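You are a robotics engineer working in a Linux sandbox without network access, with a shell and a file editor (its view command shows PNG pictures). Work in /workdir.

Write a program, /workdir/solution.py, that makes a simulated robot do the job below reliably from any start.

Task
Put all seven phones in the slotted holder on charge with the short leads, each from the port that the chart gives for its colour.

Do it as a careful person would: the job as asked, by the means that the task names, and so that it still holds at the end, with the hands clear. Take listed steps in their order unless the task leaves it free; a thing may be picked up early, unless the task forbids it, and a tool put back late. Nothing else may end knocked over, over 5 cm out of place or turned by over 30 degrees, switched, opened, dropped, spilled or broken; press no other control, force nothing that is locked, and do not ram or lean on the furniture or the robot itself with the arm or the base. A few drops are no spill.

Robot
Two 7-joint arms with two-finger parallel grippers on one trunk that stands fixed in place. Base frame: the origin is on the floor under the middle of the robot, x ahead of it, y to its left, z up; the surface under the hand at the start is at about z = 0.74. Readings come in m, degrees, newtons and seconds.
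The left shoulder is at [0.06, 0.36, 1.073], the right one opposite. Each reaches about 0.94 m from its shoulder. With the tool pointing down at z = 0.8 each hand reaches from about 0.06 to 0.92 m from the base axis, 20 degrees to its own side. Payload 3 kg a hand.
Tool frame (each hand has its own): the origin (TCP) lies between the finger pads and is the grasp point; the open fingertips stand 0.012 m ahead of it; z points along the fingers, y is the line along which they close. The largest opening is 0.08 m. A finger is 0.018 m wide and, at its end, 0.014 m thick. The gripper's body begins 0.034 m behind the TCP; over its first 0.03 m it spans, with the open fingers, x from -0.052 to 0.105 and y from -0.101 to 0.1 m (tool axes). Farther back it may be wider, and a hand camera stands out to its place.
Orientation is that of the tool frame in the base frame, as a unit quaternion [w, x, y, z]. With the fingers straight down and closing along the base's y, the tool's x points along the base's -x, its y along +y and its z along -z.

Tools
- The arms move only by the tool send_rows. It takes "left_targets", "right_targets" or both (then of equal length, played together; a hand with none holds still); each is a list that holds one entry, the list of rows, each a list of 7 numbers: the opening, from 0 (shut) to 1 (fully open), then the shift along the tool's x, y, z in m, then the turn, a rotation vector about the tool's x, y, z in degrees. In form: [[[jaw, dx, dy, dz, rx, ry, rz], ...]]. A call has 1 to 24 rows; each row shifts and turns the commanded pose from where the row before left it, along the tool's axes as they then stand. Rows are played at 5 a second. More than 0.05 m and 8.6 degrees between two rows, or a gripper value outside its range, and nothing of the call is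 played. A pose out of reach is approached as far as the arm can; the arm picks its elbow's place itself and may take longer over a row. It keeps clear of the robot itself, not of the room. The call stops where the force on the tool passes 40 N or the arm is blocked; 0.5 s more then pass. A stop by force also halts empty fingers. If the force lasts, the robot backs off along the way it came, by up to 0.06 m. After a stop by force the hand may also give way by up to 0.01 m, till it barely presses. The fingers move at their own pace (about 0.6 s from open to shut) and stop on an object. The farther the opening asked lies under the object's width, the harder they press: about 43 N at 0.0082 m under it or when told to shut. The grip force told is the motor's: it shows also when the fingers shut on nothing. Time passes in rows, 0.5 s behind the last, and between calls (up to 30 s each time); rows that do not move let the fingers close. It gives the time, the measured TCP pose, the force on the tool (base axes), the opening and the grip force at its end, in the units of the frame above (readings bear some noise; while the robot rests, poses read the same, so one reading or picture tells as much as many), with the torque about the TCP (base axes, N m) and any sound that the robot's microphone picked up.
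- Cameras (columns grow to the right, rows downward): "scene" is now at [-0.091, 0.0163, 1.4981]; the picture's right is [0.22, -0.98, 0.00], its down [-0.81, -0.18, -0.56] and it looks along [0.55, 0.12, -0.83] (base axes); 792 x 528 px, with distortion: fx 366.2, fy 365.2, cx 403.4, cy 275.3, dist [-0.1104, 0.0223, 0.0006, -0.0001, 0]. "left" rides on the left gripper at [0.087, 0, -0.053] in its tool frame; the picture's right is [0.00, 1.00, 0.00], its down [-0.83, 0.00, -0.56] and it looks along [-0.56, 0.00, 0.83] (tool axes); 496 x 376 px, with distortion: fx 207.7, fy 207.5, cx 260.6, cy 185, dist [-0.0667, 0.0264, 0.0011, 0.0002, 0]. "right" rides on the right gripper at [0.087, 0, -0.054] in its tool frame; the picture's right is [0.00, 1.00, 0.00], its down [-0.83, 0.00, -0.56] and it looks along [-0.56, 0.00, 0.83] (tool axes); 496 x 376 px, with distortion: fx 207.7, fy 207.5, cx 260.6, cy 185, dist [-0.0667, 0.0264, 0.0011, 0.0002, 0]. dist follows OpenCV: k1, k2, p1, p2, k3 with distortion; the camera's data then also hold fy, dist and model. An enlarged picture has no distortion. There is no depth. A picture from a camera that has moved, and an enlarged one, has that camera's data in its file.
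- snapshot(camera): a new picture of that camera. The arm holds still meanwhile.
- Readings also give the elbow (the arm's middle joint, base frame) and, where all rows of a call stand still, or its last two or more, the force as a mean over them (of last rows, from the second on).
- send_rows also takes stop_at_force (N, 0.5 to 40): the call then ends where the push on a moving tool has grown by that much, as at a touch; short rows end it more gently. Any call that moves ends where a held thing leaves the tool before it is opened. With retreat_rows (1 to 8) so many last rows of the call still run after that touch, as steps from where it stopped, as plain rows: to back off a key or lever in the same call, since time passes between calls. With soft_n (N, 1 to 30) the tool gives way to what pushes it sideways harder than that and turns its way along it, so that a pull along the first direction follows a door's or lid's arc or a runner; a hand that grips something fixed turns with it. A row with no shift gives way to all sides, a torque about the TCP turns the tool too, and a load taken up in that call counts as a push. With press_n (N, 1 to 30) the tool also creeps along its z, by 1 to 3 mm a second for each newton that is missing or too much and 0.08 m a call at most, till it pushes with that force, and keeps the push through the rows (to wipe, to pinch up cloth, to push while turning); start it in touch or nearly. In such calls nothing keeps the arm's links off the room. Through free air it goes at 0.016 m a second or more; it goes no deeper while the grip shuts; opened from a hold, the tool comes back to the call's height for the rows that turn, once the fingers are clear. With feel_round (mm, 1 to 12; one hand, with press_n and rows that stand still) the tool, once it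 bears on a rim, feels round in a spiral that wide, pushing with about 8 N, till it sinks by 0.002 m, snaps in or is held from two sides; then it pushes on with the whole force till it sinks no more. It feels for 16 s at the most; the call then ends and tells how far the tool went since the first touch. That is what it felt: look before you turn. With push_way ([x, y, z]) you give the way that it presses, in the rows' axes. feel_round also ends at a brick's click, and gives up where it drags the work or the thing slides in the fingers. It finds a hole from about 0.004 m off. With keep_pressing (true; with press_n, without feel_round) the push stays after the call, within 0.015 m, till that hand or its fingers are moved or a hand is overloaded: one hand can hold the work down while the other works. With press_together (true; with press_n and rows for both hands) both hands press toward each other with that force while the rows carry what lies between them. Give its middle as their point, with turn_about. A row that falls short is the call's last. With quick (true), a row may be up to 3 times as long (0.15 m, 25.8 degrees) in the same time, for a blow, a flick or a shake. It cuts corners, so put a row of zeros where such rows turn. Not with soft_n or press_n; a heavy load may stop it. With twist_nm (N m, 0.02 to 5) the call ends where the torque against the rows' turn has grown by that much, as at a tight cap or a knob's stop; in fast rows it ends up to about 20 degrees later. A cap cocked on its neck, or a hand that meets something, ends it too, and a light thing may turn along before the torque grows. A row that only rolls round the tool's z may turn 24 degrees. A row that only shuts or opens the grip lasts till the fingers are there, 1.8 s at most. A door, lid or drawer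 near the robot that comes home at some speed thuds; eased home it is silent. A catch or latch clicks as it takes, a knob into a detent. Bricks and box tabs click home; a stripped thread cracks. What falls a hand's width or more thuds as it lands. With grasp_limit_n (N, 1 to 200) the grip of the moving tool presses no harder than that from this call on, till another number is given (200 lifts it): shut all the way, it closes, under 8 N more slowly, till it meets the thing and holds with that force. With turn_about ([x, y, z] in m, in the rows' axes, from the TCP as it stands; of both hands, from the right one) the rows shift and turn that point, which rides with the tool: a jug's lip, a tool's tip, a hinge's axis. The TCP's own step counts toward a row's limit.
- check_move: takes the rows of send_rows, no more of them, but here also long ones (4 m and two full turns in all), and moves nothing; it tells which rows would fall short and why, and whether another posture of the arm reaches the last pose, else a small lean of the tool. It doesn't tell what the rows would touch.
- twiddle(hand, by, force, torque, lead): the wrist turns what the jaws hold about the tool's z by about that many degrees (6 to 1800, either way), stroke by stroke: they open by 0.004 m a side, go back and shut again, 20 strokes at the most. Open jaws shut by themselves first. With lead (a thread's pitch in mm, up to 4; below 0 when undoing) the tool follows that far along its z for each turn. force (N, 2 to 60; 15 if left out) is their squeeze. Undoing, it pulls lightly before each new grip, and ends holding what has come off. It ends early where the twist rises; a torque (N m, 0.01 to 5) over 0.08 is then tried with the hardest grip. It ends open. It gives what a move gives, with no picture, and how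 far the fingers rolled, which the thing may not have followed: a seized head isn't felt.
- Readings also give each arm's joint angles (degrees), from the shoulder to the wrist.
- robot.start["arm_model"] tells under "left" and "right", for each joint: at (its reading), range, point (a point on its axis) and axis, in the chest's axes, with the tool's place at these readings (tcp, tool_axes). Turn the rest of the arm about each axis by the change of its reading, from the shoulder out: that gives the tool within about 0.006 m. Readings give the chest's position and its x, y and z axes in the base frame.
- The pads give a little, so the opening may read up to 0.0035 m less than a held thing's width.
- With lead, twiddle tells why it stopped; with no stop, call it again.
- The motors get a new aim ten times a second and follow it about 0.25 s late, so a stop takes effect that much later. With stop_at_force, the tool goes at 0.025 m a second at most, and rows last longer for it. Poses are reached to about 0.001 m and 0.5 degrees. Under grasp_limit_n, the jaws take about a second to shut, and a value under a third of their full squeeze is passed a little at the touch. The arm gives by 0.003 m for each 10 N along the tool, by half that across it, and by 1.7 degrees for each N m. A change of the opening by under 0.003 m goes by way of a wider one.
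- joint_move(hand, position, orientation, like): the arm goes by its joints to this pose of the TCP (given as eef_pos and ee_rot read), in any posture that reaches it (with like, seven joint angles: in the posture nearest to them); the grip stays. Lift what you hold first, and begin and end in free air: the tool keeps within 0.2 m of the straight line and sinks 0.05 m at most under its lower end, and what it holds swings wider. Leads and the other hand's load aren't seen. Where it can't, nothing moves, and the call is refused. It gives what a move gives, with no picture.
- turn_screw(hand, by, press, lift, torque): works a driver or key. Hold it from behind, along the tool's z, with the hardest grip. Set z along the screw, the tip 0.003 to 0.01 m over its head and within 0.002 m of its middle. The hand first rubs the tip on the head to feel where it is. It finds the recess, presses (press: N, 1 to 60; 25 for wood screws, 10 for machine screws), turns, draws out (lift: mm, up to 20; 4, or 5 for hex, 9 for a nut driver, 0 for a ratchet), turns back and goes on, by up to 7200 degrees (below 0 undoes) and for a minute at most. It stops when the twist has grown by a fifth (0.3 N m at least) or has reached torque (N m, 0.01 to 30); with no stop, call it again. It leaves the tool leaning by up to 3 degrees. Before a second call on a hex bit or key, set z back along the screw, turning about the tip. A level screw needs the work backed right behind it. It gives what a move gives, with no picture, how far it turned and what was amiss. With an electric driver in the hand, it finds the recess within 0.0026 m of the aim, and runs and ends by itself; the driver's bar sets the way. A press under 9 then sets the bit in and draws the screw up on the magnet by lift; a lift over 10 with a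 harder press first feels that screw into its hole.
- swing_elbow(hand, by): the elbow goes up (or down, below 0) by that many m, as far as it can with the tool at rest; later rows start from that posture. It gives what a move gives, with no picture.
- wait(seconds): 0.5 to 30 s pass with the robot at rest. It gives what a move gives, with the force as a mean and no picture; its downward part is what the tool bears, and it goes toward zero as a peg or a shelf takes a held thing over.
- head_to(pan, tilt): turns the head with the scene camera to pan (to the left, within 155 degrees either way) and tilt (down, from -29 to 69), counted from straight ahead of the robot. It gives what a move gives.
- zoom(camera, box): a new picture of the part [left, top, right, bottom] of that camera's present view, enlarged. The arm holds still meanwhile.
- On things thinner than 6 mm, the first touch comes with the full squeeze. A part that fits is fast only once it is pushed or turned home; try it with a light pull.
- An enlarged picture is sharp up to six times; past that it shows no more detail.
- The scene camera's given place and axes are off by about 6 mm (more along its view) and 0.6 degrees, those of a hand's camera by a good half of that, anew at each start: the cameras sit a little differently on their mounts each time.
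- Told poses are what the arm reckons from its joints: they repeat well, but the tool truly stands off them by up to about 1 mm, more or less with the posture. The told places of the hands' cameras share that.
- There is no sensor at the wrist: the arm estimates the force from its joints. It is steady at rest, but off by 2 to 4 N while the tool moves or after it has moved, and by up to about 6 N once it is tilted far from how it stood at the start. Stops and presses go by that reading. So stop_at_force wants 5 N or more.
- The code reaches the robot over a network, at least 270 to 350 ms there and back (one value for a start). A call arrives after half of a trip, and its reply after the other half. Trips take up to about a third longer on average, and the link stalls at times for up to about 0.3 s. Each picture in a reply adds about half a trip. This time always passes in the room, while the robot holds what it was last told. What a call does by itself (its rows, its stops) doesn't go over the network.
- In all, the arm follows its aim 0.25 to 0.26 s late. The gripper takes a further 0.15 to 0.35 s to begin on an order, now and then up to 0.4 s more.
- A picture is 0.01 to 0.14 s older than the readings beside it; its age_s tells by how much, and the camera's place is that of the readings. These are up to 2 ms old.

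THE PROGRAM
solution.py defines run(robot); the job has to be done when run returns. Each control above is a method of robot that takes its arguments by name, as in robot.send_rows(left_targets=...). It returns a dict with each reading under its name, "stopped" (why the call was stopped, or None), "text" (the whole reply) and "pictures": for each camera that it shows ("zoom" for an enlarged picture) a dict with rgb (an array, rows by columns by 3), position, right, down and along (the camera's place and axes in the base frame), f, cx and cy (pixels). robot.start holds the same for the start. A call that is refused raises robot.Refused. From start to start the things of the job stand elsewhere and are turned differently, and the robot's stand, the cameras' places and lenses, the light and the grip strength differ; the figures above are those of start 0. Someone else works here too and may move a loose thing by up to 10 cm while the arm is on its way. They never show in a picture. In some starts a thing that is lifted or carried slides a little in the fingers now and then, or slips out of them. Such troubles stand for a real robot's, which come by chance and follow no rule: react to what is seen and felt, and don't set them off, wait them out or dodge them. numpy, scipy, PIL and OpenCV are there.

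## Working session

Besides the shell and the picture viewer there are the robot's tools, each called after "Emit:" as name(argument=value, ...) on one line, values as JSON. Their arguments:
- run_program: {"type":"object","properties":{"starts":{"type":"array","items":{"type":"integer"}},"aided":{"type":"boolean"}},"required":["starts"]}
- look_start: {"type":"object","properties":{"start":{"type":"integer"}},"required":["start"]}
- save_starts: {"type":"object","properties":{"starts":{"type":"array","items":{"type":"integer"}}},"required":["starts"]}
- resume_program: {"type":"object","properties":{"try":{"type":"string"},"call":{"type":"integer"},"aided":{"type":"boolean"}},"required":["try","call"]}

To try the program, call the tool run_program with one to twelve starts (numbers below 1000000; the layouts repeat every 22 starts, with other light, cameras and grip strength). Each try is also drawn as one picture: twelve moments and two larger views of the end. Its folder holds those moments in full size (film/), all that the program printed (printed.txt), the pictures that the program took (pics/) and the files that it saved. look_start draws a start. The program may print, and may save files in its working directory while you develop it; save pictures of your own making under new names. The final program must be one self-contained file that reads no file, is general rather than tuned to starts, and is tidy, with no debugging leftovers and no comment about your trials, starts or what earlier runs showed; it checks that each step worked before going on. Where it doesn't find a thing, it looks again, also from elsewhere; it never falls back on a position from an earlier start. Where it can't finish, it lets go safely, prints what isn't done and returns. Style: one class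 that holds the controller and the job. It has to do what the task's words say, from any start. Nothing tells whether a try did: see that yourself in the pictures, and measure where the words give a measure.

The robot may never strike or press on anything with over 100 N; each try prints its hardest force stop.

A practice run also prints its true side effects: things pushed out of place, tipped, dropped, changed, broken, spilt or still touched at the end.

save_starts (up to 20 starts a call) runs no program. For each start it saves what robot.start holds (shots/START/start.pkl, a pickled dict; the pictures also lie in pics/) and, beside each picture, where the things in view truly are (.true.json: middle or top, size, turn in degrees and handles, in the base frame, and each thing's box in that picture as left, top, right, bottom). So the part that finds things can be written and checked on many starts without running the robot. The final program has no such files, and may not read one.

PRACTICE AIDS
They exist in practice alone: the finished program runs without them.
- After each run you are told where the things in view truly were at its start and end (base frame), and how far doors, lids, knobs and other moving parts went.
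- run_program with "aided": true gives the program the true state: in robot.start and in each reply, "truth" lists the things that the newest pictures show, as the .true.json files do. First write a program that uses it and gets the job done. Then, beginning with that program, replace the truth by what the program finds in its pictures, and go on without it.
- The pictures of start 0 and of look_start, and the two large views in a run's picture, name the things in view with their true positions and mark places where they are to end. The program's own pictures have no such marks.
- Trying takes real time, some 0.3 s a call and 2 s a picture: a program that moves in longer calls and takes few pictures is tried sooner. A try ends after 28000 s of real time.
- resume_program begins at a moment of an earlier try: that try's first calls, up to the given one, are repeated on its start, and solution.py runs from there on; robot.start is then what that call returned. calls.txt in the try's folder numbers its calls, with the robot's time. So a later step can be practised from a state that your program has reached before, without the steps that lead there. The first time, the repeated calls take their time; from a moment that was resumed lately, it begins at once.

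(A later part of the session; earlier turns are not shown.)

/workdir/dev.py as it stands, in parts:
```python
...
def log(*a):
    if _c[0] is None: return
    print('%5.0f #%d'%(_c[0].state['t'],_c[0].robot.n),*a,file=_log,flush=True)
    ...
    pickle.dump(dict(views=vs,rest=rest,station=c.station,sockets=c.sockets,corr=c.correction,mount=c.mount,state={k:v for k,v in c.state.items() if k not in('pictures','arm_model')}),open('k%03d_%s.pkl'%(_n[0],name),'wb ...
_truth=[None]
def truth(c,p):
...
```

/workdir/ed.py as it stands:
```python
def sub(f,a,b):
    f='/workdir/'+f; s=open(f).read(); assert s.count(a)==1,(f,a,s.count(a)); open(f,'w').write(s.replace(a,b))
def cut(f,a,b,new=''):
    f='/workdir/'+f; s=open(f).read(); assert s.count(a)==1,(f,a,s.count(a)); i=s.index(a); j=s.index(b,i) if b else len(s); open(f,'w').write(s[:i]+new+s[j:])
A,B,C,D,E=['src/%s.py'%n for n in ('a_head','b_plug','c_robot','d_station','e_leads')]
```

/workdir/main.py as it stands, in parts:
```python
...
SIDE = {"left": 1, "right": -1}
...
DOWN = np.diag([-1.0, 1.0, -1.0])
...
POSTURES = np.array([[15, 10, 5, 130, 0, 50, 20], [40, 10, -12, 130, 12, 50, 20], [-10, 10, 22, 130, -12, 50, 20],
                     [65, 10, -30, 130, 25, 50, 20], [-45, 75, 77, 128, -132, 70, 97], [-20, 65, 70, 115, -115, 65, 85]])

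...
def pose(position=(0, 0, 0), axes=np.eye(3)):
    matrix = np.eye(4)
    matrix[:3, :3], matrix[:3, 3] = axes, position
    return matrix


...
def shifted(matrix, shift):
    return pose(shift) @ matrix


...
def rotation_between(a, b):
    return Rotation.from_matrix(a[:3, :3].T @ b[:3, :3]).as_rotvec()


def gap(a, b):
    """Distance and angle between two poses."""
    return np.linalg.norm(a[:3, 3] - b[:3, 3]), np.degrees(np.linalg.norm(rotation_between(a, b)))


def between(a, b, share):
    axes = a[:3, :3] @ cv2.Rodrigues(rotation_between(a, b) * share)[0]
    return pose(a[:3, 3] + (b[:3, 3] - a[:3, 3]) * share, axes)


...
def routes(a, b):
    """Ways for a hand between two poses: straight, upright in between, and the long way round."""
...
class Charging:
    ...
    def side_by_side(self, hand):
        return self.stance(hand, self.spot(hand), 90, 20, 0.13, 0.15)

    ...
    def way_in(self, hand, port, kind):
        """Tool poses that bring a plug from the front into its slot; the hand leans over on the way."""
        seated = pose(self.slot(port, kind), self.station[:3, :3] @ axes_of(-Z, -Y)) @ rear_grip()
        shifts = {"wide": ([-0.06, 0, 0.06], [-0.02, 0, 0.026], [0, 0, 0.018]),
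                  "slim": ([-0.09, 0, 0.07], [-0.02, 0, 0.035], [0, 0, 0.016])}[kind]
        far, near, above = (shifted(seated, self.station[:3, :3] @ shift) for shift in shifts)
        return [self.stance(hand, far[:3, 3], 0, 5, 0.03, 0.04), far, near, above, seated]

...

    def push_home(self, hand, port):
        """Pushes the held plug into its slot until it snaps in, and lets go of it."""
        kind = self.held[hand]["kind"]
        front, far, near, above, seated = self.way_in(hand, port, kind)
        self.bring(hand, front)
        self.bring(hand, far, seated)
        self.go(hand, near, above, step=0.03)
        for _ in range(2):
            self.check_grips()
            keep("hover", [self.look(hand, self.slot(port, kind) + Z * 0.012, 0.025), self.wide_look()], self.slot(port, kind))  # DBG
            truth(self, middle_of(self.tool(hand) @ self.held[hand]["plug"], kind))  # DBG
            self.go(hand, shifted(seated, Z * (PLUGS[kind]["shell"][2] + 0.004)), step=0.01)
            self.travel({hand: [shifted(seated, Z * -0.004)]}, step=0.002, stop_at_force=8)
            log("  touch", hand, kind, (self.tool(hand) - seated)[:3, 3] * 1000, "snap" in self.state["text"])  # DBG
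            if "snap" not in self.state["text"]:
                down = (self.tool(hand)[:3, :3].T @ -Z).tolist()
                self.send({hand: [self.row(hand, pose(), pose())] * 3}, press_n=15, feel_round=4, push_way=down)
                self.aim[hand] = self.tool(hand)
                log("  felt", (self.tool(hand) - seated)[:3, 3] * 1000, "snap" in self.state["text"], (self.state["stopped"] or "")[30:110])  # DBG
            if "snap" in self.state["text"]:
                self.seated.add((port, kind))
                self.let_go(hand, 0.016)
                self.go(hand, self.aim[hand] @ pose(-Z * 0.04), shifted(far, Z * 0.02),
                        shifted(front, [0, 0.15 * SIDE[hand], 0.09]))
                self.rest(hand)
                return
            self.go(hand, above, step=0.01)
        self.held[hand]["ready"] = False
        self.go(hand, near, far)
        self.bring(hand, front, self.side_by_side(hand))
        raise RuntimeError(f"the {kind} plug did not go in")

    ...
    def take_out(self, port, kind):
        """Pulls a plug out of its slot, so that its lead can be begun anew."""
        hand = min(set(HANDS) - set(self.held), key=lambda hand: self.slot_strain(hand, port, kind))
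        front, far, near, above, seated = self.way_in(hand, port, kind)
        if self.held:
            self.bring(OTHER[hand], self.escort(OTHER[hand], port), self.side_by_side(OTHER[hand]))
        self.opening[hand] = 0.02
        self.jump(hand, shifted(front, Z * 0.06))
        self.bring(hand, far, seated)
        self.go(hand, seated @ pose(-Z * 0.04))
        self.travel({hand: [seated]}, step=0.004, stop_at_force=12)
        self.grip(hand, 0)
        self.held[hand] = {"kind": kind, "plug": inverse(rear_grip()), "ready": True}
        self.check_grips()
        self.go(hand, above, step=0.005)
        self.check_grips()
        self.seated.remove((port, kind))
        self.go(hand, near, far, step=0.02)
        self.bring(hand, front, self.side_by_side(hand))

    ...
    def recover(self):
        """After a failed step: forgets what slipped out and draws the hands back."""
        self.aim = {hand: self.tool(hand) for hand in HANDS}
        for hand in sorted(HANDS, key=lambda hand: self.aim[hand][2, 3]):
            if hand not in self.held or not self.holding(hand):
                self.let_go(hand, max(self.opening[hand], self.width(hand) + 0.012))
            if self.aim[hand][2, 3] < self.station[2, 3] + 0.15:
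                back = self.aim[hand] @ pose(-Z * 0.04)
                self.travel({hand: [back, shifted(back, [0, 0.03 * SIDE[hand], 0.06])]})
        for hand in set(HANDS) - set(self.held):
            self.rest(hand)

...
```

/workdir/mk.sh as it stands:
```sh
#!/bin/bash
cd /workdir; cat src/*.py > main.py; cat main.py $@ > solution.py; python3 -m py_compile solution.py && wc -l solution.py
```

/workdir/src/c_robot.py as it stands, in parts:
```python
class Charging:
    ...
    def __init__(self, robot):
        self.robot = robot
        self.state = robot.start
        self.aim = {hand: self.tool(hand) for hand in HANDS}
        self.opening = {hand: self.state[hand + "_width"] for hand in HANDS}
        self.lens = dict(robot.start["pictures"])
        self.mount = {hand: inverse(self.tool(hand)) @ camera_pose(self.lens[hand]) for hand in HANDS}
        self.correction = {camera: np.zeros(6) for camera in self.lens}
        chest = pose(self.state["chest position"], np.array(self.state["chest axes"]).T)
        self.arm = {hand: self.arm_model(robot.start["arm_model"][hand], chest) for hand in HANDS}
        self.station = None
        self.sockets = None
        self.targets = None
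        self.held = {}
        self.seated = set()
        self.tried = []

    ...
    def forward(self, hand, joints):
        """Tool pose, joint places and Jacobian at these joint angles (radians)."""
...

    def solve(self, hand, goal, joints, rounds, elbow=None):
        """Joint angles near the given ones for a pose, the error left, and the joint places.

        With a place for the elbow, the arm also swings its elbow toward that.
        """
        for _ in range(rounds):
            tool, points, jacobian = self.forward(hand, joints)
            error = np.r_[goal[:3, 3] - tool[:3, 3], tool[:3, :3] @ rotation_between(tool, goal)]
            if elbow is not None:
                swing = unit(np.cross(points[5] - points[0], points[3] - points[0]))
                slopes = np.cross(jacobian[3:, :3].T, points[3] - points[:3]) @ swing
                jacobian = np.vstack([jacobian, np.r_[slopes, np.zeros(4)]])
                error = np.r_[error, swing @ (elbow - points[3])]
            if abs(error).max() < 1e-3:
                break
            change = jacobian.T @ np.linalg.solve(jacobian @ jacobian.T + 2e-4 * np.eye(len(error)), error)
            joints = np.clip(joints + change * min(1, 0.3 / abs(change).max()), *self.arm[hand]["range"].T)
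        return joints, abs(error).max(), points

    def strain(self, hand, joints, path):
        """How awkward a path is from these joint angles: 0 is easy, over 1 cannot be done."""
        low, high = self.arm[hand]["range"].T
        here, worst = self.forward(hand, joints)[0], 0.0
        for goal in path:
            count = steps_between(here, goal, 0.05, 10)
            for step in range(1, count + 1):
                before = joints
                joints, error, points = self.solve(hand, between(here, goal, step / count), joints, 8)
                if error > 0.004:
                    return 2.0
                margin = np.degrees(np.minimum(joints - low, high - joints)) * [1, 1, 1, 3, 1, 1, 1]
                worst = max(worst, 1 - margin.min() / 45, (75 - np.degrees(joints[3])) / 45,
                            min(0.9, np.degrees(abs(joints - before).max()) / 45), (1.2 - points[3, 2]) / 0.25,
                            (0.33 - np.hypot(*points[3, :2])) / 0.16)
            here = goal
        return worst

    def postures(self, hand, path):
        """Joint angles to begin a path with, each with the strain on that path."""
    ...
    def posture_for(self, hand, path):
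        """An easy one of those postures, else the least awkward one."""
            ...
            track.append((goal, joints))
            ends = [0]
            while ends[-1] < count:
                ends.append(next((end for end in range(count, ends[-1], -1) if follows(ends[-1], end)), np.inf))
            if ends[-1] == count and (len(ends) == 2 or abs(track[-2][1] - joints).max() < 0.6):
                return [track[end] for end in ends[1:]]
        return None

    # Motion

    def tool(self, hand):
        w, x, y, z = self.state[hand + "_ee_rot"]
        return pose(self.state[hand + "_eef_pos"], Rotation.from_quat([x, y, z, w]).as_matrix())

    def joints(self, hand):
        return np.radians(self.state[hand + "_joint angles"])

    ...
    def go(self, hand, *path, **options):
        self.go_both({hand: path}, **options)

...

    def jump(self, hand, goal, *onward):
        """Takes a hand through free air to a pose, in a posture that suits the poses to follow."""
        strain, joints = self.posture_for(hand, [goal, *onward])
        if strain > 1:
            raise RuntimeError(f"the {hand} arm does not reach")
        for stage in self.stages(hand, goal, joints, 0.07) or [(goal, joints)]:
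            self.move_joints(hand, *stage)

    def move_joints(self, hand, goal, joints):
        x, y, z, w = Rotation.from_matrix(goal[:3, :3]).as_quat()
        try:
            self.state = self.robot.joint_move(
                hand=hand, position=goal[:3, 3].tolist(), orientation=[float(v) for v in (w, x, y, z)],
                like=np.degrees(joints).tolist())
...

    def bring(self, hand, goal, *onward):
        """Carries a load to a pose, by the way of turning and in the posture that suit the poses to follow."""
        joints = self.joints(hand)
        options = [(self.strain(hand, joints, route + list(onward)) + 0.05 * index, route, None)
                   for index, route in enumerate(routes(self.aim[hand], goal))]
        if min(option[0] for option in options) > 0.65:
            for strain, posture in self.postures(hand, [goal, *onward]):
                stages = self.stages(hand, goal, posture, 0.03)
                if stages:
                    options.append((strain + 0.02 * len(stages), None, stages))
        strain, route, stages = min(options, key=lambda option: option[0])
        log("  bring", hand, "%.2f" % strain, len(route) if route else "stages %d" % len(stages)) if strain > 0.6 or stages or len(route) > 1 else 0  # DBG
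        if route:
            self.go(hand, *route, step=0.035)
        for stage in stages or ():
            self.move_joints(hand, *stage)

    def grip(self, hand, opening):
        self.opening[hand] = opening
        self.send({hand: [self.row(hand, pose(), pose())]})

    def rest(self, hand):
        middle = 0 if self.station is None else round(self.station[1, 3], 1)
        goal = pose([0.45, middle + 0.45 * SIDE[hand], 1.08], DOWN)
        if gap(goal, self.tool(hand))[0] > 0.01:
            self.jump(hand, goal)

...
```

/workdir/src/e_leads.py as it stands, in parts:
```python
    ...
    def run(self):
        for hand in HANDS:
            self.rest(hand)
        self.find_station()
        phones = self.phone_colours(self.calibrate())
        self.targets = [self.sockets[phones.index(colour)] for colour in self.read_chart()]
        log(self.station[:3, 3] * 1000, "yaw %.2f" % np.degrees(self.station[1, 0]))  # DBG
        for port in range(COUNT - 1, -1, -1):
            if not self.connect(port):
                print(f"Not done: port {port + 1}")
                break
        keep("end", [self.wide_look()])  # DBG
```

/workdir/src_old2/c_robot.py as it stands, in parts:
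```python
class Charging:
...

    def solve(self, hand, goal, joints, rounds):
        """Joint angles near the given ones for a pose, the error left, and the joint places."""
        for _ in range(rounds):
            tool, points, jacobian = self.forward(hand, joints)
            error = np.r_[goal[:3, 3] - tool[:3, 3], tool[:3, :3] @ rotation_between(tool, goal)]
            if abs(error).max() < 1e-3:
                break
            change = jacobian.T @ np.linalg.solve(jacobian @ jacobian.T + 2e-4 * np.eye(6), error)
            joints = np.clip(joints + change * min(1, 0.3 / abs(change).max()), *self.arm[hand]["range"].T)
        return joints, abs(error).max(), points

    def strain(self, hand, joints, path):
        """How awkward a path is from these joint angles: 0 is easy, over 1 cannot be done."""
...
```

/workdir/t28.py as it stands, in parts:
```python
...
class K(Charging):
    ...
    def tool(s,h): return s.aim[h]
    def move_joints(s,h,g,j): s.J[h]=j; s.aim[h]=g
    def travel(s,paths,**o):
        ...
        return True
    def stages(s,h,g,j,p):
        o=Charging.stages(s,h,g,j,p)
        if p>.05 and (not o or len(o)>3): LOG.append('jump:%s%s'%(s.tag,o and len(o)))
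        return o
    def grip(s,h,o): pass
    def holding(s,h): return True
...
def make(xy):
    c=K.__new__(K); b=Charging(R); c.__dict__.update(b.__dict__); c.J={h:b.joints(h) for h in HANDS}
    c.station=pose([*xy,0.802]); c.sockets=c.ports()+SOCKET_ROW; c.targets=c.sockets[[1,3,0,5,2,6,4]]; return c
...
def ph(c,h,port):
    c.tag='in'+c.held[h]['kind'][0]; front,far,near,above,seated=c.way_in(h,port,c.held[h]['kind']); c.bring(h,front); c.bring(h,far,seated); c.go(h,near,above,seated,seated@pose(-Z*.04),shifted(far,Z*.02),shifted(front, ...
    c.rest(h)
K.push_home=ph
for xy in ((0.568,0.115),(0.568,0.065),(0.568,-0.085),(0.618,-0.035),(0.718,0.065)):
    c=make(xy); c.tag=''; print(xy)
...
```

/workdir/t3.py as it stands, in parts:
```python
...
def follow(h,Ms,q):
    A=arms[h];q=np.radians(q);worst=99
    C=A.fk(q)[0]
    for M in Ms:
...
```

```bash
cd /workdir && sed '/^for xy in/,$d' t28.py > t28k.py && cat > t35.py <<'EOF'
from t28k import *
c=make((.568,.115)); c.tag=''; h='left'
front,far,near,above,seated=c.way_in(h,1,'wide'); s,j=c.posture_for(h,[far,seated]); c.J[h]=j; c.aim[h]=far
D=lambda j:np.degrees(j).round().astype(int)
print(D(j)); c.go(h,shifted(far,Z*.02),shifted(front,[0,.15,.09])); print(D(c.J[h]),c.aim[h][:3,3],c.forward(h,c.J[h])[1][3])
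goal=pose([.45,.55,1.08],DOWN); s,j=c.posture_for(h,[goal]); print(D(j),c.forward(h,j)[1][3])
first,last=c.forward(h,c.J[h])[1][3],c.forward(h,j)[1][3]; a=c.J[h]
for t in np.linspace(0,1,9):
    a,e,p=c.solve(h,between(c.aim[h],goal,t),a,10,first+(last-first)*t); print(t,D(a),e,p[3])
EOF
python3 t35.py
```

```text
[ -72   67   84  155 -134   68  101]
[-99  70 112 146 -65  82  50] [0.4695 0.341  1.017 ] [0.0901 0.6557 1.2083]
[ -6 -21 -19 139  -7  62 -20] [0.016  0.3818 1.3959]
0.0 [-99  70 112 146 -65  82  50] 0.0001317124935198255 [0.0901 0.6557 1.2083]
0.125 [-106   65  114  146  -60   79   44] 0.0002764393071452962 [0.0593 0.6428 1.2363]
0.25 [-113   59  116  146  -54   74   37] 0.00015612866060731777 [0.0302 0.6199 1.2686]
0.375 [-121   51  119  146  -47   70   28] 0.00035483008778566214 [0.006  0.5863 1.3022]
0.5 [-131   44  124  145  -39   66   18] 0.00047202139348319117 [-0.0102  0.5435  1.3339]
0.625 [-143   36  131  144  -30   63    8] 0.0004076961215102237 [-0.0162  0.4962  1.3599]
0.75 [-156   30  140  143  -21   61   -2] 0.00022744299139266437 [-0.0122  0.4505  1.3784]
0.875 [-164   25  150  141  -14   61  -11] 0.10548753169972752 [0.0024 0.4198 1.3889]
1.0 [-164   27  161  143   -9   63  -19] 0.39502040486062584 [-0.0038  0.4056  1.39  ]
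```

```bash
cd /workdir && cat > e1.py <<'EOF'
from ed import *
cut(C,"    def solve(","    def strain(",'''    def solve(self, hand, goal, joints, rounds):
        """Joint angles near the given ones for a pose, the error left, and the joint places."""
        for _ in range(rounds):
            tool, points, jacobian = self.forward(hand, joints)
            error = np.r_[goal[:3, 3] - tool[:3, 3], tool[:3, :3] @ rotation_between(tool, goal)]
            if abs(error).max() < 1e-3:
                break
            change = jacobian.T @ np.linalg.solve(jacobian @ jacobian.T + 2e-4 * np.eye(6), error)
            joints = np.clip(joints + change * min(1, 0.3 / abs(change).max()), *self.arm[hand]["range"].T)
        return joints, abs(error).max(), points

''')
cut(C,"    def stages(","    # Motion",'''    def stages(self, hand, goal, joints, play):
        """Poses with joint angles that lead to a goal and its posture, within some play of the straight way."""
        start, first = self.aim[hand], self.joints(hand)
        for count in range(1, 8):
            stages = [(start, first)]
            for share in np.arange(1, count + 1) / count:
                place = between(start, goal, share)
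                angles, error, _ = self.solve(hand, place, first + (joints - first) * share, 30)
                halfway = self.forward(hand, (stages[-1][1] + angles) / 2)[0]
                if error > 0.002 or gap(halfway, between(stages[-1][0], place, 0.5))[0] > play:
                    break
                stages.append((place, angles))
            else:
                return stages[1:]
        return None

''')
EOF
python3 e1.py && ./mk.sh dev.py && time python3 t28.py | sed 's/bright/bR/g;s/bleft/bL/g'
```

```text
1396 solution.py
(0.568, 0.115)
   7 r slim 2.29/1.89 bR 0.69 S1 bL 0.43 3 bL 0.88 S3 inw:l0.76 jump:inwNone
   6 l wide 2.01/1.61 jump:pickNone bR 0.25 3 bR 0.71 S4 jump:insNone bL 0.84 S2 inw:l0.75 jump:inwNone
   5 l wide 2.20/1.80 jump:pickNone bR 0.61 1 bL 0.31 3 bL 0.82 S2 inw:l0.72 jump:inwNone
   4 l wide 1.88/1.48 bR 0.73 S4 jump:insNone bL 0.80 S3 jump:inwNone
   3 l wide 2.05/1.65 bR 0.55 S1 bL 0.77 S4 jump:inwNone
   2 l wide 1.80/1.40 bR 0.62 S1 bL 0.72 S4 jump:inwNone
   1 l wide 1.80/1.40 bL 0.67 S4 jump:inwNone
(0.568, 0.065)
   7 r slim 2.30/1.90 bR 0.74 S5 jump:insNone bL 0.89 S3 inw:l0.76 jump:inwNone
   6 l wide 2.04/1.64 jump:pickNone bR 0.25 3 bR 0.68 S4 jump:insNone bL 0.86 S2 inw:l0.76 jump:inwNone
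   5 l wide 2.27/1.87 jump:pickNone bR 0.65 S1 bL 0.85 S2 inw:l0.75 jump:inwNone
   4 l wide 1.97/1.57 bR 0.25 3 bR 0.71 S4 jump:insNone bL 0.87 S4 inw:l0.73 jump:inwNone
   3 l wide 2.16/1.76 bL 0.83 S4 inw:l0.70 jump:inwNone
   2 l wide 1.82/1.42 bR 0.72 S1 bL 0.79 S4 jump:inwNone
   1 l wide 1.80/1.40 bR 0.63 1 bL 0.74 S4 jump:inwNone
(0.568, -0.085)
   7 l wide 2.17/1.77 bR 0.84 1 ins:r0.84 ins:r0.80 bL 0.82 S3 inw:l0.70 jump:inwNone
   6 l wide 1.98/1.58 bR 0.81 1 ins:r0.81 bL 0.86 1 inw:l0.85 inw:l0.86
   5 l wide 2.27/1.87 bR 0.27 3 bR 0.67 S3 jump:insNone bL 0.87 S3 inw:l0.75 jump:inwNone
   4 l wide 2.04/1.64 bR 0.74 1 ins:r0.71 ins:r0.74 bL 0.90 S4 inw:l0.76 jump:inwNone
   3 l wide 2.30/1.90 bR 0.24 3 bR 0.70 S3 jump:insNone bL 0.89 S3 inw:l0.76 jump:inwNone
   2 l wide 2.04/1.64 bR 0.27 3 bR 0.67 S5 jump:insNone bL 0.90 S4 inw:l0.76 jump:inwNone
   1 l wide 2.02/1.62 bR 0.24 3 bR 0.69 S3 jump:insNone bL 0.87 S3 inw:l0.75 jump:inwNone
(0.618, -0.035)
   7 l wide 2.10/1.70 bR 0.25 3 bR 0.58 S4 jump:insNone bL 0.78 S3 jump:inwNone
   6 l wide 1.82/1.42 bR 0.54 S4 jump:insNone bL 0.79 S4 jump:inwNone
   5 l wide 2.09/1.69 bR 0.24 3 bR 0.61 S3 jump:insNone bL 0.80 S4 jump:inwNone
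   4 l wide 1.84/1.44 bR 0.27 3 bR 0.56 S4 jump:insNone bL 0.80 S4 jump:inwNone
   3 l wide 2.07/1.67 bR 0.62 1 bL 0.79 S4 jump:inwNone
   2 l wide 1.80/1.40 bR 0.24 3 bR 0.61 S4 jump:insNone bL 0.78 S4 jump:inwNone
   1 l wide 1.80/1.40 bR 0.59 S2 bL 0.75 S4 jump:inwNone
(0.718, 0.065)
   7 l wide 2.05/1.65 bR 0.32 S2
   6 l wide 1.80/1.40 bR 0.37 S2
   5 l wide 2.05/1.65 bR 0.25 S2 bL 0.65 3
   4 l wide 1.80/1.40 bR 0.36 S2 bL 0.66 1
   3 l wide 2.05/1.65 bR 0.85 1 ins:r0.85 bR 0.73 S2 bL 0.68 S3 jump:inwNone
   2 l wide 1.80/1.40 bR 0.29 S2 bL 0.66 S3
   1 l wide 1.80/1.40 bR 0.39 S2 bL 0.63 S3
real	0m31.922s
user	0m32.064s
sys	0m0.028s
```

```bash
cd /workdir && cat > e1.py <<'EOF'
from ed import *
sub(E,'''shifted(far, Z * 0.02),
                        shifted(front, [0, 0.15 * SIDE[hand], 0.09]))
                self.rest(hand)''','''shifted(far, Z * 0.01))
                self.jump(hand, shifted(front, Z * 0.06))
                self.rest(hand)''')
sub(E,"""        self.go(hand, near, far)
        self.bring(hand, front, self.side_by_side(hand))""","""        self.go(hand, near, far)
        self.jump(hand, front)""")
sub(E,"""        self.go(hand, near, far, step=0.02)
        self.bring(hand, front, self.side_by_side(hand))""","""        self.go(hand, near, far, step=0.02)
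        self.jump(hand, front)""")
sub(C,"self.stages(hand, goal, joints, 0.07)","self.stages(hand, goal, joints, 0.015 + 0.2 * max(0.1, gap(self.aim[hand], goal)[0]))")
sub(C,"""        for stage in self.stages(hand, goal, joints, 0.015 + 0.2 * max(0.1, gap(self.aim[hand], goal)[0])) or [(goal, joints)]:""","""        play = 0.015 + 0.2 * gap(self.aim[hand], goal)[0]
        for stage in self.stages(hand, goal, joints, max(play, 0.035)) or [(goal, joints)]:""")
s=open('t28.py').read()
s=s.replace("shifted(far,Z*.02),shifted(front,[0,.15*SIDE[h],.09])); del c.held[h]","shifted(far,Z*.01)); del c.held[h]; c.jump(h,shifted(front,Z*.06)); c.tag='rest'").replace("if p>.05 and (not o or len(o)>3)","if p>.031 and (not o or len(o)>2)")
open('t28.py','w').write(s)
EOF
python3 e1.py && ./mk.sh dev.py && time python3 t28.py | sed 's/bright/bR/g;s/bleft/bL/g;s/jump/j/g'
```

```text
1397 solution.py
(0.568, 0.115)
   7 r slim 2.29/1.89 bR 0.69 S1 bL 0.43 3 bL 0.88 S3 inw:l0.77 j:inw4
   6 l wide 2.01/1.61 j:pickNone bR 0.25 3 bR 0.71 S4 j:ins4 bL 0.84 S2 inw:l0.75 j:inw4
   5 l wide 2.20/1.80 j:pick5 bR 0.61 1 bL 0.31 3 bL 0.82 S2 inw:l0.72 j:inw5
   4 l wide 1.88/1.48 bR 0.73 S4 j:ins4 bL 0.80 S3 j:inw5
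   3 l wide 2.05/1.65 bR 0.55 S1 bL 0.77 S4 j:inwNone
   2 l wide 1.80/1.40 bR 0.62 S1 bL 0.72 S4 j:inwNone
   1 l wide 1.80/1.40 bL 0.67 S4 j:inwNone
(0.568, 0.065)
   7 r slim 2.30/1.90 bR 0.74 S5 j:ins4 bL 0.89 S3 inw:l0.77 j:inw4
   6 l wide 2.04/1.64 j:pick3 bR 0.25 3 bR 0.68 S4 j:insNone bL 0.86 S2 inw:l0.77 j:inw4
   5 l wide 2.27/1.87 j:pick3 bR 0.65 S1 bL 0.85 S2 inw:l0.76 j:inw4
   4 l wide 1.97/1.57 bR 0.25 3 bR 0.71 S4 j:ins4 bL 0.87 S4 inw:l0.73 j:inw5
   3 l wide 2.16/1.76 bL 0.83 S4 inw:l0.70 j:inw5
   2 l wide 1.82/1.42 bR 0.72 S1 bL 0.79 S4 j:inw5
   1 l wide 1.80/1.40 bR 0.63 1 bL 0.74 S4 j:inwNone
(0.568, -0.085)
   7 l wide 2.17/1.77 bR 0.84 1 ins:r0.84 ins:r0.81 bL 0.82 S3 inw:l0.71 j:inw3
   6 l wide 1.98/1.58 bR 0.81 1 ins:r0.81 bL 0.86 1 inw:l0.85 inw:l0.86
   5 l wide 2.27/1.87 bR 0.27 3 bR 0.67 S3 j:insNone bL 0.87 S3 inw:l0.76 j:inw3
   4 l wide 2.04/1.64 bR 0.74 1 ins:r0.71 ins:r0.74 bL 0.90 S4 inw:l0.77 j:inw4
   3 l wide 2.30/1.90 bR 0.24 3 bR 0.70 S3 j:ins4 bL 0.89 S3 inw:l0.77 j:inw4
   2 l wide 2.04/1.64 bR 0.27 3 bR 0.67 S5 j:insNone bL 0.90 S4 inw:l0.77 j:inw4
   1 l wide 2.02/1.62 bR 0.24 3 bR 0.69 S3 j:ins4 bL 0.87 S3 inw:l0.76 j:inw4
(0.618, -0.035)
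   7 l wide 2.10/1.70 bR 0.25 3 bR 0.58 S4 j:ins4 bL 0.78 S3 j:inw3
   6 l wide 1.82/1.42 bR 0.54 S4 j:insNone bL 0.79 S4 j:inw3
   5 l wide 2.09/1.69 bR 0.24 3 bR 0.61 S3 j:ins4 bL 0.80 S4 j:inw3
   4 l wide 1.84/1.44 bR 0.27 3 bR 0.56 S4 j:ins7 bL 0.80 S4 j:inw4
   3 l wide 2.07/1.67 bR 0.62 1 bL 0.79 S4 j:inw4
   2 l wide 1.80/1.40 bR 0.24 3 bR 0.61 S4 j:ins4 bL 0.78 S4 j:inw4
   1 l wide 1.80/1.40 bR 0.59 S2 bL 0.75 S4 j:inw4
(0.718, 0.065)
   7 l wide 2.05/1.65 bR 0.32 S2
   6 l wide 1.80/1.40 bR 0.37 S2
   5 l wide 2.05/1.65 bR 0.25 S2 bL 0.65 3
   4 l wide 1.80/1.40 bR 0.36 S2 bL 0.66 1
   3 l wide 2.05/1.65 bR 0.85 1 ins:r0.85 bR 0.73 S2 ERR ins the right arm does not reach
   2 l wide 1.80/1.40 bR 0.29 S2 bL 0.66 S3 j:inw3
   1 l wide 1.80/1.40 bR 0.39 S2 bL 0.63 S3 j:inw3
real	0m29.638s
user	0m29.765s
sys	0m0.058s
```

```bash
cd /workdir && cat > e1.py <<'EOF'
from ed import *
sub(A,"[-20, 65, 70, 115, -115, 65, 85]])","[-20, 65, 70, 115, -115, 65, 85],\n                     [115, -70, -105, 140, -135, 60, 90]])")
cut(C,"    def jump(","    def move_joints(",'''    def jump(self, hand, goal, *onward):
        """Takes a hand through free air to a pose, in a posture that suits the poses to follow."""
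        strain, joints = self.posture_for(hand, [goal, *onward])
        if strain > 1:
            raise RuntimeError(f"the {hand} arm does not reach")
        self.glide(hand, goal, joints)

    def glide(self, hand, goal, joints):
        play = max(0.035, 0.25 * gap(self.aim[hand], goal)[0])
        for stage in self.stages(hand, goal, joints, play) or [(goal, joints)]:
            self.move_joints(hand, *stage)

''')
cut(C,"    def bring(","    def grip(",'''    def bring(self, hand, goal, *onward):
        """Carries a load to a pose, by the way of turning and in the posture that suit the poses to follow.

        Gives the poses and joint angles that lead back.
        """
        trail = [(self.aim[hand], self.joints(hand))]
        options = [(self.strain(hand, self.joints(hand), route + list(onward)) + 0.05 * index, route, [])
                   for index, route in enumerate(routes(self.aim[hand], goal))]
        if min(option[0] for option in options) > 0.65:
            for strain, posture in self.postures(hand, [goal, *onward]):
                stages = self.stages(hand, goal, posture, 0.03) if strain < 1 else None
                if stages:
                    options.append((strain + 0.02 * len(stages), [], stages))
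        strain, route, stages = min(options, key=lambda option: option[0])
        log("  bring", hand, "%.2f" % strain, len(route) if route else "stages %d" % len(stages)) if strain > 0.6 or stages else 0  # DBG
        if route:
            self.go(hand, *route, step=0.035)
        for stage in stages:
            self.move_joints(hand, *stage)
        return (trail + stages[:-1])[::-1]

''')
sub(C,"        self.held = {}\n","        self.held = {}\n        self.trail = {}\n")
sub(E,'''        self.bring(hand, front)
        self.bring(hand, far, seated)
        self.go(hand, near, above''','''        self.bring(hand, front)
        self.trail[hand] = self.bring(hand, far, seated)
        self.go(hand, near, above''')
sub(E,'''                self.jump(hand, shifted(front, Z * 0.06))
                self.rest(hand)''','''                self.back_out(hand)
                self.rest(hand)''')
sub(E,"""        self.go(hand, near, far)
        self.jump(hand, front)""","""        self.go(hand, near, far)""")
sub(E,"""        self.go(hand, near, far, step=0.02)
        self.jump(hand, front)""","""        self.go(hand, near, far, step=0.02)
        self.back_out(hand)""")
sub(E,"""        self.jump(hand, shifted(front, Z * 0.06))
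        self.bring(hand, far, seated)""","""        self.jump(hand, shifted(front, [-0.05, 0.05 * SIDE[hand], 0.06]), front)
        self.go(hand, front)
        self.trail[hand] = self.bring(hand, far, seated)""")
sub(E,"    def push_home(",'''    def back_out(self, hand):
        """Takes a hand from the slots back the way it came, and on to its side."""
        if hand in self.trail:
            for stage in self.trail.pop(hand):
                self.glide(hand, *stage)
            self.go(hand, shifted(self.aim[hand], [-0.02, 0.05 * SIDE[hand], 0.05]))

    def push_home(''')
sub(E,"""shifted(back, [0, 0.03 * SIDE[hand], 0.06])]})
""","""shifted(back, [-0.02, 0, 0.05])]})
            self.back_out(hand)
""")
s=open('t28.py').read()
s=s.replace("c.bring(h,far,seated)","c.trail[h]=c.bring(h,far,seated)").replace("c.jump(h,shifted(front,Z*.06))","c.back_out(h)").replace("(0.718,0.065))","(0.718,0.065),(0.718,-0.085))")
open('t28.py','w').write(s)
EOF
python3 e1.py && ./mk.sh dev.py && time python3 t28.py | sed 's/bright/bR/g;s/bleft/bL/g;s/jump/j/g' | awk '/^\(/ || /None|ERR|0\.9[0-9]|[12]\.[0-9][0-9] [13S]|:[lr][12]/'
```

```text
1414 solution.py
(0.568, 0.115)
   6 l wide 2.01/1.61 j:pickNone bR 0.71 S4 bL 0.84 S2 inw:l0.75
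   5 l wide 2.20/1.80 j:pick3 bR 0.61 1 bL 0.82 S2 inw:l0.72 inw:l0.74 j:restNone
(0.568, 0.065)
(0.568, -0.085)
   4 l wide 2.04/1.64 bR 0.56 S3 bL 0.90 S4 inw:l0.77
   2 l wide 2.04/1.64 bR 0.66 S3 bL 0.90 S4 inw:l0.77
(0.618, -0.035)
(0.718, 0.065)
(0.718, -0.085)
real	0m38.399s
user	0m38.539s
sys	0m0.040s
```

```bash
cd /workdir && sed -i 's/        for port in range(COUNT - 1, -1, -1):/        for port in range(COUNT - 1, -1, -1):\n            if port < LAST: break  # DBG/' src/e_leads.py && sed -i 's/^_truth=\[None\]/_truth=[None]; LAST=5/' dev.py && ./mk.sh dev.py
```

```text
1415 solution.py
```

Emit:
run_program(starts=[0,5,13,2], aided=true)

```text
start 0: the program ran to its end; ended at 516 s after 302 calls; force stops 1, the hardest at 40 N; side effects: none; picture: runs/016_start0/film.png
truly, at the start (base frame, m): short lead middle [0.355, 0.024, 0.742]; wide plug middle [0.347, 0.21, 0.744], turned 91.0 degrees; slim plug middle [0.363, -0.16, 0.743], turned 94.0 degrees; short lead middle [0.384, 0.09, 0.742]; wide plug middle [0.393, 0.276, 0.744], turned 86.0 degrees; slim plug middle [0.376, -0.093, 0.743], turned 88.0 degrees; short lead middle [0.402, 0.028, 0.742]; wide plug middle [0.407, 0.214, 0.744], turned 87.0 degrees; slim plug middle [0.396, -0.156, 0.743], turned 89.0 degrees; short lead middle [0.433, 0.086, 0.742]; wide plug middle [0.433, 0.272, 0.744], turned 88.0 degrees; slim plug middle [0.433, -0.098, 0.743], turned 93.0 degrees; short lead middle [0.458, 0.042, 0.742]; wide plug middle [0.458, 0.228, 0.744], turned 88.0 degrees; slim plug middle [0.458, -0.142, 0.743], turned 93.0 degrees; short lead middle [0.483, 0.086, 0.742]
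truly, at the end (base frame, m): short lead middle [0.343, -0.022, 0.745]; wide plug middle [0.438, 0.067, 0.749], turned 38.0 degrees; slim plug middle [0.407, -0.124, 0.746], turned -133.0 degrees; short lead middle [0.341, -0.009, 0.747]; wide plug middle [0.424, 0.045, 0.749], turned 38.0 degrees; slim plug middle [0.409, -0.11, 0.749], turned -103.0 degrees; short lead middle [0.401, 0.028, 0.742]; wide plug middle [0.407, 0.214, 0.744], turned 88.0 degrees; slim plug middle [0.396, -0.156, 0.743], turned 90.0 degrees; short lead middle [0.433, 0.086, 0.742]; wide plug middle [0.433, 0.272, 0.744], turned 87.0 degrees; slim plug middle [0.433, -0.098, 0.743], turned 77.0 degrees; short lead middle [0.458, 0.042, 0.742]; wide plug middle [0.458, 0.228, 0.744], turned 88.0 degrees; slim plug middle [0.458, -0.142, 0.743], turned 93.0 degrees; short lead middle [0.483, 0.086, 0.742]
Not done: port 7
real time 894

start 5: the program ran to its end; ended at 175 s after 112 calls; force stops 0; side effects: ch lead0 a is still touched; picture: runs/016_start5/film.png
truly, at the start (base frame, m): short lead middle [0.438, -0.116, 0.742]; wide plug middle [0.436, 0.07, 0.744], turned 89.0 degrees; slim plug middle [0.44, -0.3, 0.743], turned 92.0 degrees; short lead middle [0.483, -0.014, 0.742]; wide plug middle [0.483, 0.172, 0.744], turned 88.0 degrees; slim plug middle [0.483, -0.198, 0.743], turned 93.0 degrees; short lead middle [0.508, -0.058, 0.742]; wide plug middle [0.508, 0.128, 0.744], turned 88.0 degrees; slim plug middle [0.508, -0.242, 0.743], turned 93.0 degrees; short lead middle [0.531, -0.002, 0.742]; wide plug middle [0.529, 0.184, 0.744], turned 89.0 degrees; slim plug middle [0.533, -0.186, 0.743], turned 92.0 degrees; short lead middle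 [0.562, -0.061, 0.742]; wide plug middle [0.556, 0.125, 0.744], turned 81.0 degrees; slim plug middle [0.568, -0.245, 0.743], turned 92.0 degrees; short lead middle [0.57, -0.005, 0.742]
truly, at the end (base frame, m): short lead middle [0.536, 0.018, 0.991]; wide plug middle [0.481, 0.009, 1.142], turned 4.0 degrees; slim plug middle [0.539, 0.018, 0.808], turned -4.0 degrees; short lead middle [0.483, -0.014, 0.742]; wide plug middle [0.483, 0.172, 0.744], turned 88.0 degrees; slim plug middle [0.483, -0.198, 0.743], turned 103.0 degrees; short lead middle [0.508, -0.058, 0.742]; wide plug middle [0.508, 0.128, 0.744], turned 88.0 degrees; slim plug middle [0.508, -0.242, 0.743], turned 93.0 degrees; short lead middle [0.531, -0.002, 0.742]; wide plug middle [0.529, 0.184, 0.744], turned 89.0 degrees; slim plug middle [0.533, -0.186, 0.743], turned 92.0 degrees; short lead middle [0.562, -0.061, 0.742]; wide plug middle [0.556, 0.125, 0.744], turned 81.0 degrees; slim plug middle [0.568, -0.245, 0.743], turned 92.0 degrees; short lead middle [0.57, -0.005, 0.742]
Not done: port 7
real time 314

start 13: the program ran to its end; ended at 415 s after 233 calls; force stops 0; side effects: none; picture: runs/016_start13/film.png
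truly, at the start (base frame, m): short lead middle [0.486, 0.063, 0.742]; wide plug middle [0.486, 0.248, 0.744], turned 88.0 degrees; slim plug middle [0.486, -0.121, 0.743], turned 91.0 degrees; short lead middle [0.52, 0.074, 0.742]; wide plug middle [0.519, 0.26, 0.744], turned 89.0 degrees; slim plug middle [0.521, -0.11, 0.743], turned 91.0 degrees; short lead middle [0.556, 0.031, 0.742]; wide plug middle [0.558, 0.217, 0.744], turned 88.0 degrees; slim plug middle [0.554, -0.153, 0.743], turned 91.0 degrees; short lead middle [0.582, 0.1, 0.742]; wide plug middle [0.578, 0.285, 0.744], turned 90.0 degrees; slim plug middle [0.586, -0.084, 0.743], turned 92.0 degrees; short lead middle [0.606, 0.036, 0.742]; wide plug middle [0.598, 0.222, 0.744], turned 91.0 degrees; slim plug middle [0.615, -0.147, 0.743], turned 94.0 degrees; short lead middle [0.633, 0.086, 0.742]
truly, at the end (base frame, m): short lead middle [0.761, 0.041, 0.888]; wide plug middle [0.718, -0.049, 0.812], turned 90.0 degrees; slim plug middle [0.784, 0.027, 0.89], turned -90.0 degrees; short lead middle [0.777, 0.011, 0.917]; wide plug middle [0.718, -0.011, 0.812], turned -90.0 degrees; slim plug middle [0.784, -0.049, 0.89], turned 90.0 degrees; short lead middle [0.556, 0.031, 0.742]; wide plug middle [0.558, 0.217, 0.744], turned 88.0 degrees; slim plug middle [0.554, -0.153, 0.743], turned 90.0 degrees; short lead middle [0.582, 0.1, 0.742]; wide plug middle [0.578, 0.285, 0.744], turned 90.0 degrees; slim plug middle [0.586, -0.084, 0.743], turned 92.0 degrees; short lead middle [0.606, 0.036, 0.742]; wide plug middle [0.598, 0.222, 0.744], turned 91.0 degrees; slim plug middle [0.615, -0.147, 0.743], turned 94.0 degrees; short lead middle [0.633, 0.086, 0.742]
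real time 754

start 2: the program ran to its end; ended at 164 s after 98 calls; force stops 0; side effects: ch lead1 a is still touched; picture: runs/016_start2/film.png
truly, at the start (base frame, m): short lead middle [0.353, -0.129, 0.742]; wide plug middle [0.349, 0.057, 0.744], turned 89.0 degrees; slim plug middle [0.357, -0.312, 0.743], turned 92.0 degrees; short lead middle [0.367, -0.068, 0.742]; wide plug middle [0.359, 0.117, 0.744], turned 91.0 degrees; slim plug middle [0.375, -0.252, 0.743], turned 94.0 degrees; short lead middle [0.408, -0.108, 0.742]; wide plug middle [0.408, 0.078, 0.744], turned 88.0 degrees; slim plug middle [0.408, -0.292, 0.743], turned 93.0 degrees; short lead middle [0.433, -0.064, 0.742]; wide plug middle [0.433, 0.122, 0.744], turned 88.0 degrees; slim plug middle [0.433, -0.248, 0.743], turned 93.0 degrees; short lead middle [0.461, -0.123, 0.742]; wide plug middle [0.459, 0.063, 0.744], turned 89.0 degrees; slim plug middle [0.464, -0.306, 0.743], turned 92.0 degrees; short lead middle [0.48, -0.057, 0.742]
truly, at the end (base frame, m): short lead middle [0.353, -0.129, 0.742]; wide plug middle [0.349, 0.057, 0.744], turned 89.0 degrees; slim plug middle [0.357, -0.312, 0.743], turned 92.0 degrees; short lead middle [0.432, 0.003, 0.99]; wide plug middle [0.487, -0.005, 1.141], turned 98.0 degrees; slim plug middle [0.426, 0.004, 0.807], turned 173.0 degrees; short lead middle [0.408, -0.108, 0.742]; wide plug middle [0.408, 0.078, 0.744], turned 88.0 degrees; slim plug middle [0.408, -0.292, 0.743], turned 93.0 degrees; short lead middle [0.433, -0.064, 0.742]; wide plug middle [0.433, 0.122, 0.744], turned 88.0 degrees; slim plug middle [0.433, -0.248, 0.743], turned 93.0 degrees; short lead middle [0.461, -0.123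, 0.742]; wide plug middle [0.459, 0.063, 0.744], turned 89.0 degrees; slim plug middle [0.464, -0.306, 0.743], turned 92.0 degrees; short lead middle [0.48, -0.057, 0.742]
Not done: port 7
real time 278
```

```bash
cd /workdir && for s in 13 5 2; do echo == $s; cut -c1-170 runs/016_start$s/log.txt | grep -v 'step' | head -70; done
```

```text
== 13
   53 #28 [717.8  64.7 802.5] yaw 0.10
   53 #31 choose 1.58 {'lw': 1.65, 'ls': 1.4, 'rw': 1.4, 'rs': 1.65}
   53 #31 pick right slim [-233 -196 3.9] head -92 pitch 2 roll 0
   69 #36   fit 0.95 top 0.97 [-233 -197 3.8] head -90 pitch 0 roll -3 crowd 0.00
   74 #39   gripped 0.0109 [-0.3  0.5  0.1] None
   84 #45   hang left wide 0.65 [ 2.3 -5.9 -1. ]
   84 #46     truth [-0.3  1.7 -0.9] yaw 3.0 tilt 1
   90 #48   close 0.84 [-0.7  1.6  0.8] tilt [-1. -2.] twist 3
   90 #48     truth [ 0.5  0.1 -1.7] yaw 3.0 tilt 1
   96 #51   taken 0.007
   96 #53     truth [-0.5  2.1 -1.7] yaw 4.0 tilt 1
  107 #59   hang right slim 0.84 [-10.5   2.3   6.4]
  107 #60     truth [ 0.7  0.5 -0.3] yaw -21.0 tilt 10
  111 #62   close 0.51 [ 0.4  1.4 -3.1] tilt [-6.  6.] twist 47
  111 #62     truth [ 1.3 -2.9  2.8] yaw -21.0 tilt 10
  121 #67   hang right slim 0.83 [-9.6 -0.1  6.3]
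  121 #68     truth [ 0.8  1.  -0.2] yaw -21.0 tilt 10
  126 #70   close 0.50 [ 1.4  2.2 -0.6] tilt [-10.   0.] twist 25
  126 #70     truth [ 0.4 -2.2 -0.6] yaw 32.0 tilt 11
  128 #71 TROUBLE a move ended early: out of reach
  145 #82   hang right slim 0.39 [-0.6 -0.2  3.2]
  145 #83     truth [-0.2  0.   1.9] yaw -21.0 tilt 8
  150 #85   close 0.86 [-0.7 -0.5  2.2] tilt [-6.  7.] twist 22
  150 #85     truth [ 0.5  0.5 -0.2] yaw -21.0 tilt 8
  156 #88   taken 0.0056
  156 #90     truth [ 0.5  0.5 -1.2] yaw -21.0 tilt 8
  163 #92   bring right 0.32 stages 2
  169 #97     truth [ 0.5 -0.5 -0.9] yaw -90.0 tilt 1
  174 #99   touch right slim [0.2 0.8 0.1] True
  189 #106   bring left 0.64 stages 2
  194 #111     truth [-2.2  0.6 -2.6] yaw 90.0 tilt 2
  198 #113   touch left wide [ 0.1 -0.2  9.6] False
  205 #114   felt [2.7 0.9 0.9] True it sank and bears again, or is held from two sides; the commanded pose is now th
  216 #123 choose 1.40 {'lw': 1.4, 'ls': 1.65, 'rw': 1.65, 'rs': 1.4}
  216 #123 pick left wide [-199 204 3.5] head 88 pitch -1 roll 1
  230 #128   fit 0.95 top 0.97 [-199 204 3.5] head 90 pitch 1 roll 4 crowd 0.00
  235 #131   gripped 0.015 [-0.1 -0.3  0.3] None
  247 #137   hang right slim 0.47 [39.2 43.8 14.9]
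  247 #138     truth [-82.  -63.   -8.8] yaw -178.0 tilt 8
  252 #140   close 0.28 [-1.7 -3.6 -0.5] tilt [3. 3.] twist -1
  252 #140     truth [-50.3 -43.4 -12.2] yaw 179.0 tilt 2
  259 #144   hang right slim 0.85 [-9.5 -2.1  1.7]
  259 #145     truth [ 0.7 -0.  -0.7] yaw 178.0 tilt 1
  264 #147   close 0.43 [ 0.6  1.8 -0.9] tilt [-4. -2.] twist -32
  264 #147     truth [ 1.  -0.9  0.3] yaw 178.0 tilt 1
  276 #152   hang right slim 0.83 [ 0.1 -1.8  2.6]
  276 #153     truth [ 1.1  0.6 -0.5] yaw 146.0 tilt 1
  281 #155   close 0.85 [ 1.4  2.2 -1.9] tilt [1. 0.] twist 39
  281 #155     truth [ 0.7 -1.6  0.5] yaw 146.0 tilt 1
  290 #160   hang right slim 0.88 [ 2.2 -1.9  2. ]
  290 #161     truth [ 1.   0.7 -0.9] yaw -176.0 tilt 1
  295 #163   close 0.89 [ 0.6  1.2 -0.2] tilt [1. 0.] twist -3
  295 #163     truth [ 0.4  0.5 -0.6] yaw -175.0 tilt 1
  300 #166   taken 0.0056
  300 #168     truth [-0.6  0.5 -0.6] yaw -176.0 tilt 1
  317 #177   hang left wide 0.82 [ 6.9 -3.8 -0.2]
  317 #178     truth [ 0.2  0.6 -1.7] yaw 155.0 tilt 8
  322 #180   close 0.78 [-0.3  0.8  0.7] tilt [ 6. -6.] twist -27
  322 #180     truth [ 0.6 -0.3 -2.4] yaw 155.0 tilt 8
  331 #185   hang left wide 0.64 [ 4.3 -3.4 -2. ]
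  331 #186     truth [ 0.8  0.2 -0.9] yaw -178.0 tilt 9
  336 #188   close 0.39 [-2.8  2.5  1.6] tilt [ 5. -4.] twist -11
  336 #188     truth [ 0.6 -1.2 -2.5] yaw -178.0 tilt 9
  343 #192   hang left wide 0.67 [ 1.2 -2.9 -1.6]
  343 #193     truth [ 0.9  0.7 -1.3] yaw -178.0 tilt 9
  347 #195   close 0.62 [ 0.1 -0.  -0.2] tilt [ 8. -4.] twist 2
  347 #195     truth [ 0.8  0.7 -1.1] yaw -178.0 tilt 9
  353 #198   taken 0.007
  353 #200     truth [-0.2  0.7 -2.1] yaw -178.0 tilt 7
  364 #206     truth [ 0.9  0.1 -0.7] yaw 91.0 tilt 1
== 5
   48 #28 [668.  -34.3 801.9] yaw -0.07
   48 #31 choose 1.59 {'lw': 1.65, 'ls': 1.4, 'rw': 1.4, 'rs': 1.65}
   48 #31 pick left wide [-232 115 4.1] head 89 pitch -2 roll 1
   64 #36   fit 0.98 top 0.98 [-231 114 3.8] head 91 pitch 2 roll -0 crowd 0.00
   69 #39   gripped 0.0151 [-0.2 -0.3 -0.1] None
   79 #45   hang right slim 0.47 [-14.9  29.9   5. ]
   79 #46     truth [11.8  0.2 -1.3] yaw -3.0 tilt 8
   84 #48   close 0.22 [ 6.2 -1.1 -6.7] tilt [-1. 17.] twist -83
   84 #48     truth [24.6 -1.7  5.3] yaw 0.0 tilt 7
   91 #52   hang right slim 0.81 [13.7 -7.1  1.7]
   91 #53     truth [ 0.3 -0.8  1. ] yaw -5.0 tilt 1
   95 #55   close 0.63 [-2.7 -3.7  5.3] tilt [-0. -1.] twist 4
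   95 #55     truth [-1.1  4.9 -4.3] yaw -5.0 tilt 0
  100 #58   taken 0.0
  100 #60     truth [-6.1  8.9 -5.3] yaw -3.0 tilt 1
  100 #60 TROUBLE the slim plug is not in the fingers (0.0 m)
  115 #71   hang right slim 0.81 [ 5.3 -1.7  0.7]
  115 #72     truth [-0.4 -1.2  1. ] yaw -5.0 tilt 1
  120 #74   close 0.46 [ 0.1 -0.1  0.1] tilt [2. 2.] twist 68
  120 #74     truth [-0.6 -1.2  0.9] yaw -5.0 tilt 1
  124 #75 TROUBLE a move ended early: out of reach
  143 #88   hang right slim 0.81 [ 6.2 -0.4 -0.3]
  143 #89     truth [-0.3 -1.5  0.9] yaw -4.0 tilt 1
  148 #91   close 0.46 [ 0.1 -0.   0.1] tilt [2. 4.] twist 65
  148 #91     truth [-0.4 -1.4  0.9] yaw -4.0 tilt 1
  150 #92 TROUBLE a move ended early: out of reach
  165 #104   hang right slim 0.75 [ 6.5 -1.4  1.4]
  165 #105     truth [-0.5 -0.5  1.3] yaw -4.0 tilt 1
  170 #107   close 0.45 [-0.1 -0.1 -0.3] tilt [2. 2.] twist 64
  170 #107     truth [-0.5 -0.5  1.6] yaw -4.0 tilt 1
  173 #108 TROUBLE a move ended early: out of reach
== 2
   51 #28 [567.  -84.5 802.4] yaw 0.02
   51 #31 choose 1.76 {'lw': 1.78, 'ls': 1.4, 'rw': 1.4, 'rs': 1.78}
   51 #31 pick left wide [-210 212 4.0] head 94 pitch 1 roll 1
   68 #36   fit 0.98 top 0.99 [-210 213 3.8] head 93 pitch 2 roll -0 crowd 0.00
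   73 #39   gripped 0.015 [-0.   0.4 -0.2] None
   83 #45   hang right slim 0.74 [-14.4 -12.1   5.8]
   83 #46     truth [ 4.4  2.5 -2.6] yaw -178.0 tilt 2
   87 #48   close 0.40 [ 3.4  7.7 -7. ] tilt [-1. -0.] twist -55
   87 #48     truth [ 2.  -2.2  3.4] yaw -179.0 tilt 2
   90 #49 TROUBLE a move ended early: out of reach
  107 #60   hang right slim 0.77 [-9.6  0.3  3. ]
  107 #61     truth [ 2.7 -0.8 -1.8] yaw -180.0 tilt 1
  111 #63   close 0.50 [ 0.7  2.1 -1.8] tilt [1. 3.] twist -40
  111 #63     truth [ 2.9 -1.9  1. ] yaw -180.0 tilt 1
  114 #64 TROUBLE a move ended early: out of reach
  131 #75   hang right slim 0.76 [-8.8  0.5  2.5]
  131 #76     truth [ 2.9 -0.1 -1.3] yaw -180.0 tilt 1
  135 #78   close 0.57 [ 0.4  1.7 -2.4] tilt [-0.  3.] twist -33
  135 #78     truth [ 2.4 -1.9  1.2] yaw -180.0 tilt 1
  138 #79 TROUBLE a move ended early: out of reach
  155 #90   hang right slim 0.74 [-8.4  0.   2.5]
  155 #91     truth [ 3.4 -0.6 -1.3] yaw -180.0 tilt 1
  160 #93   close 0.53 [ 0.3  1.3 -2.1] tilt [-0.  3.] twist -36
  160 #93     truth [ 3.1 -1.9  0.8] yaw -180.0 tilt 1
  162 #94 TROUBLE a move ended early: out of reach
```

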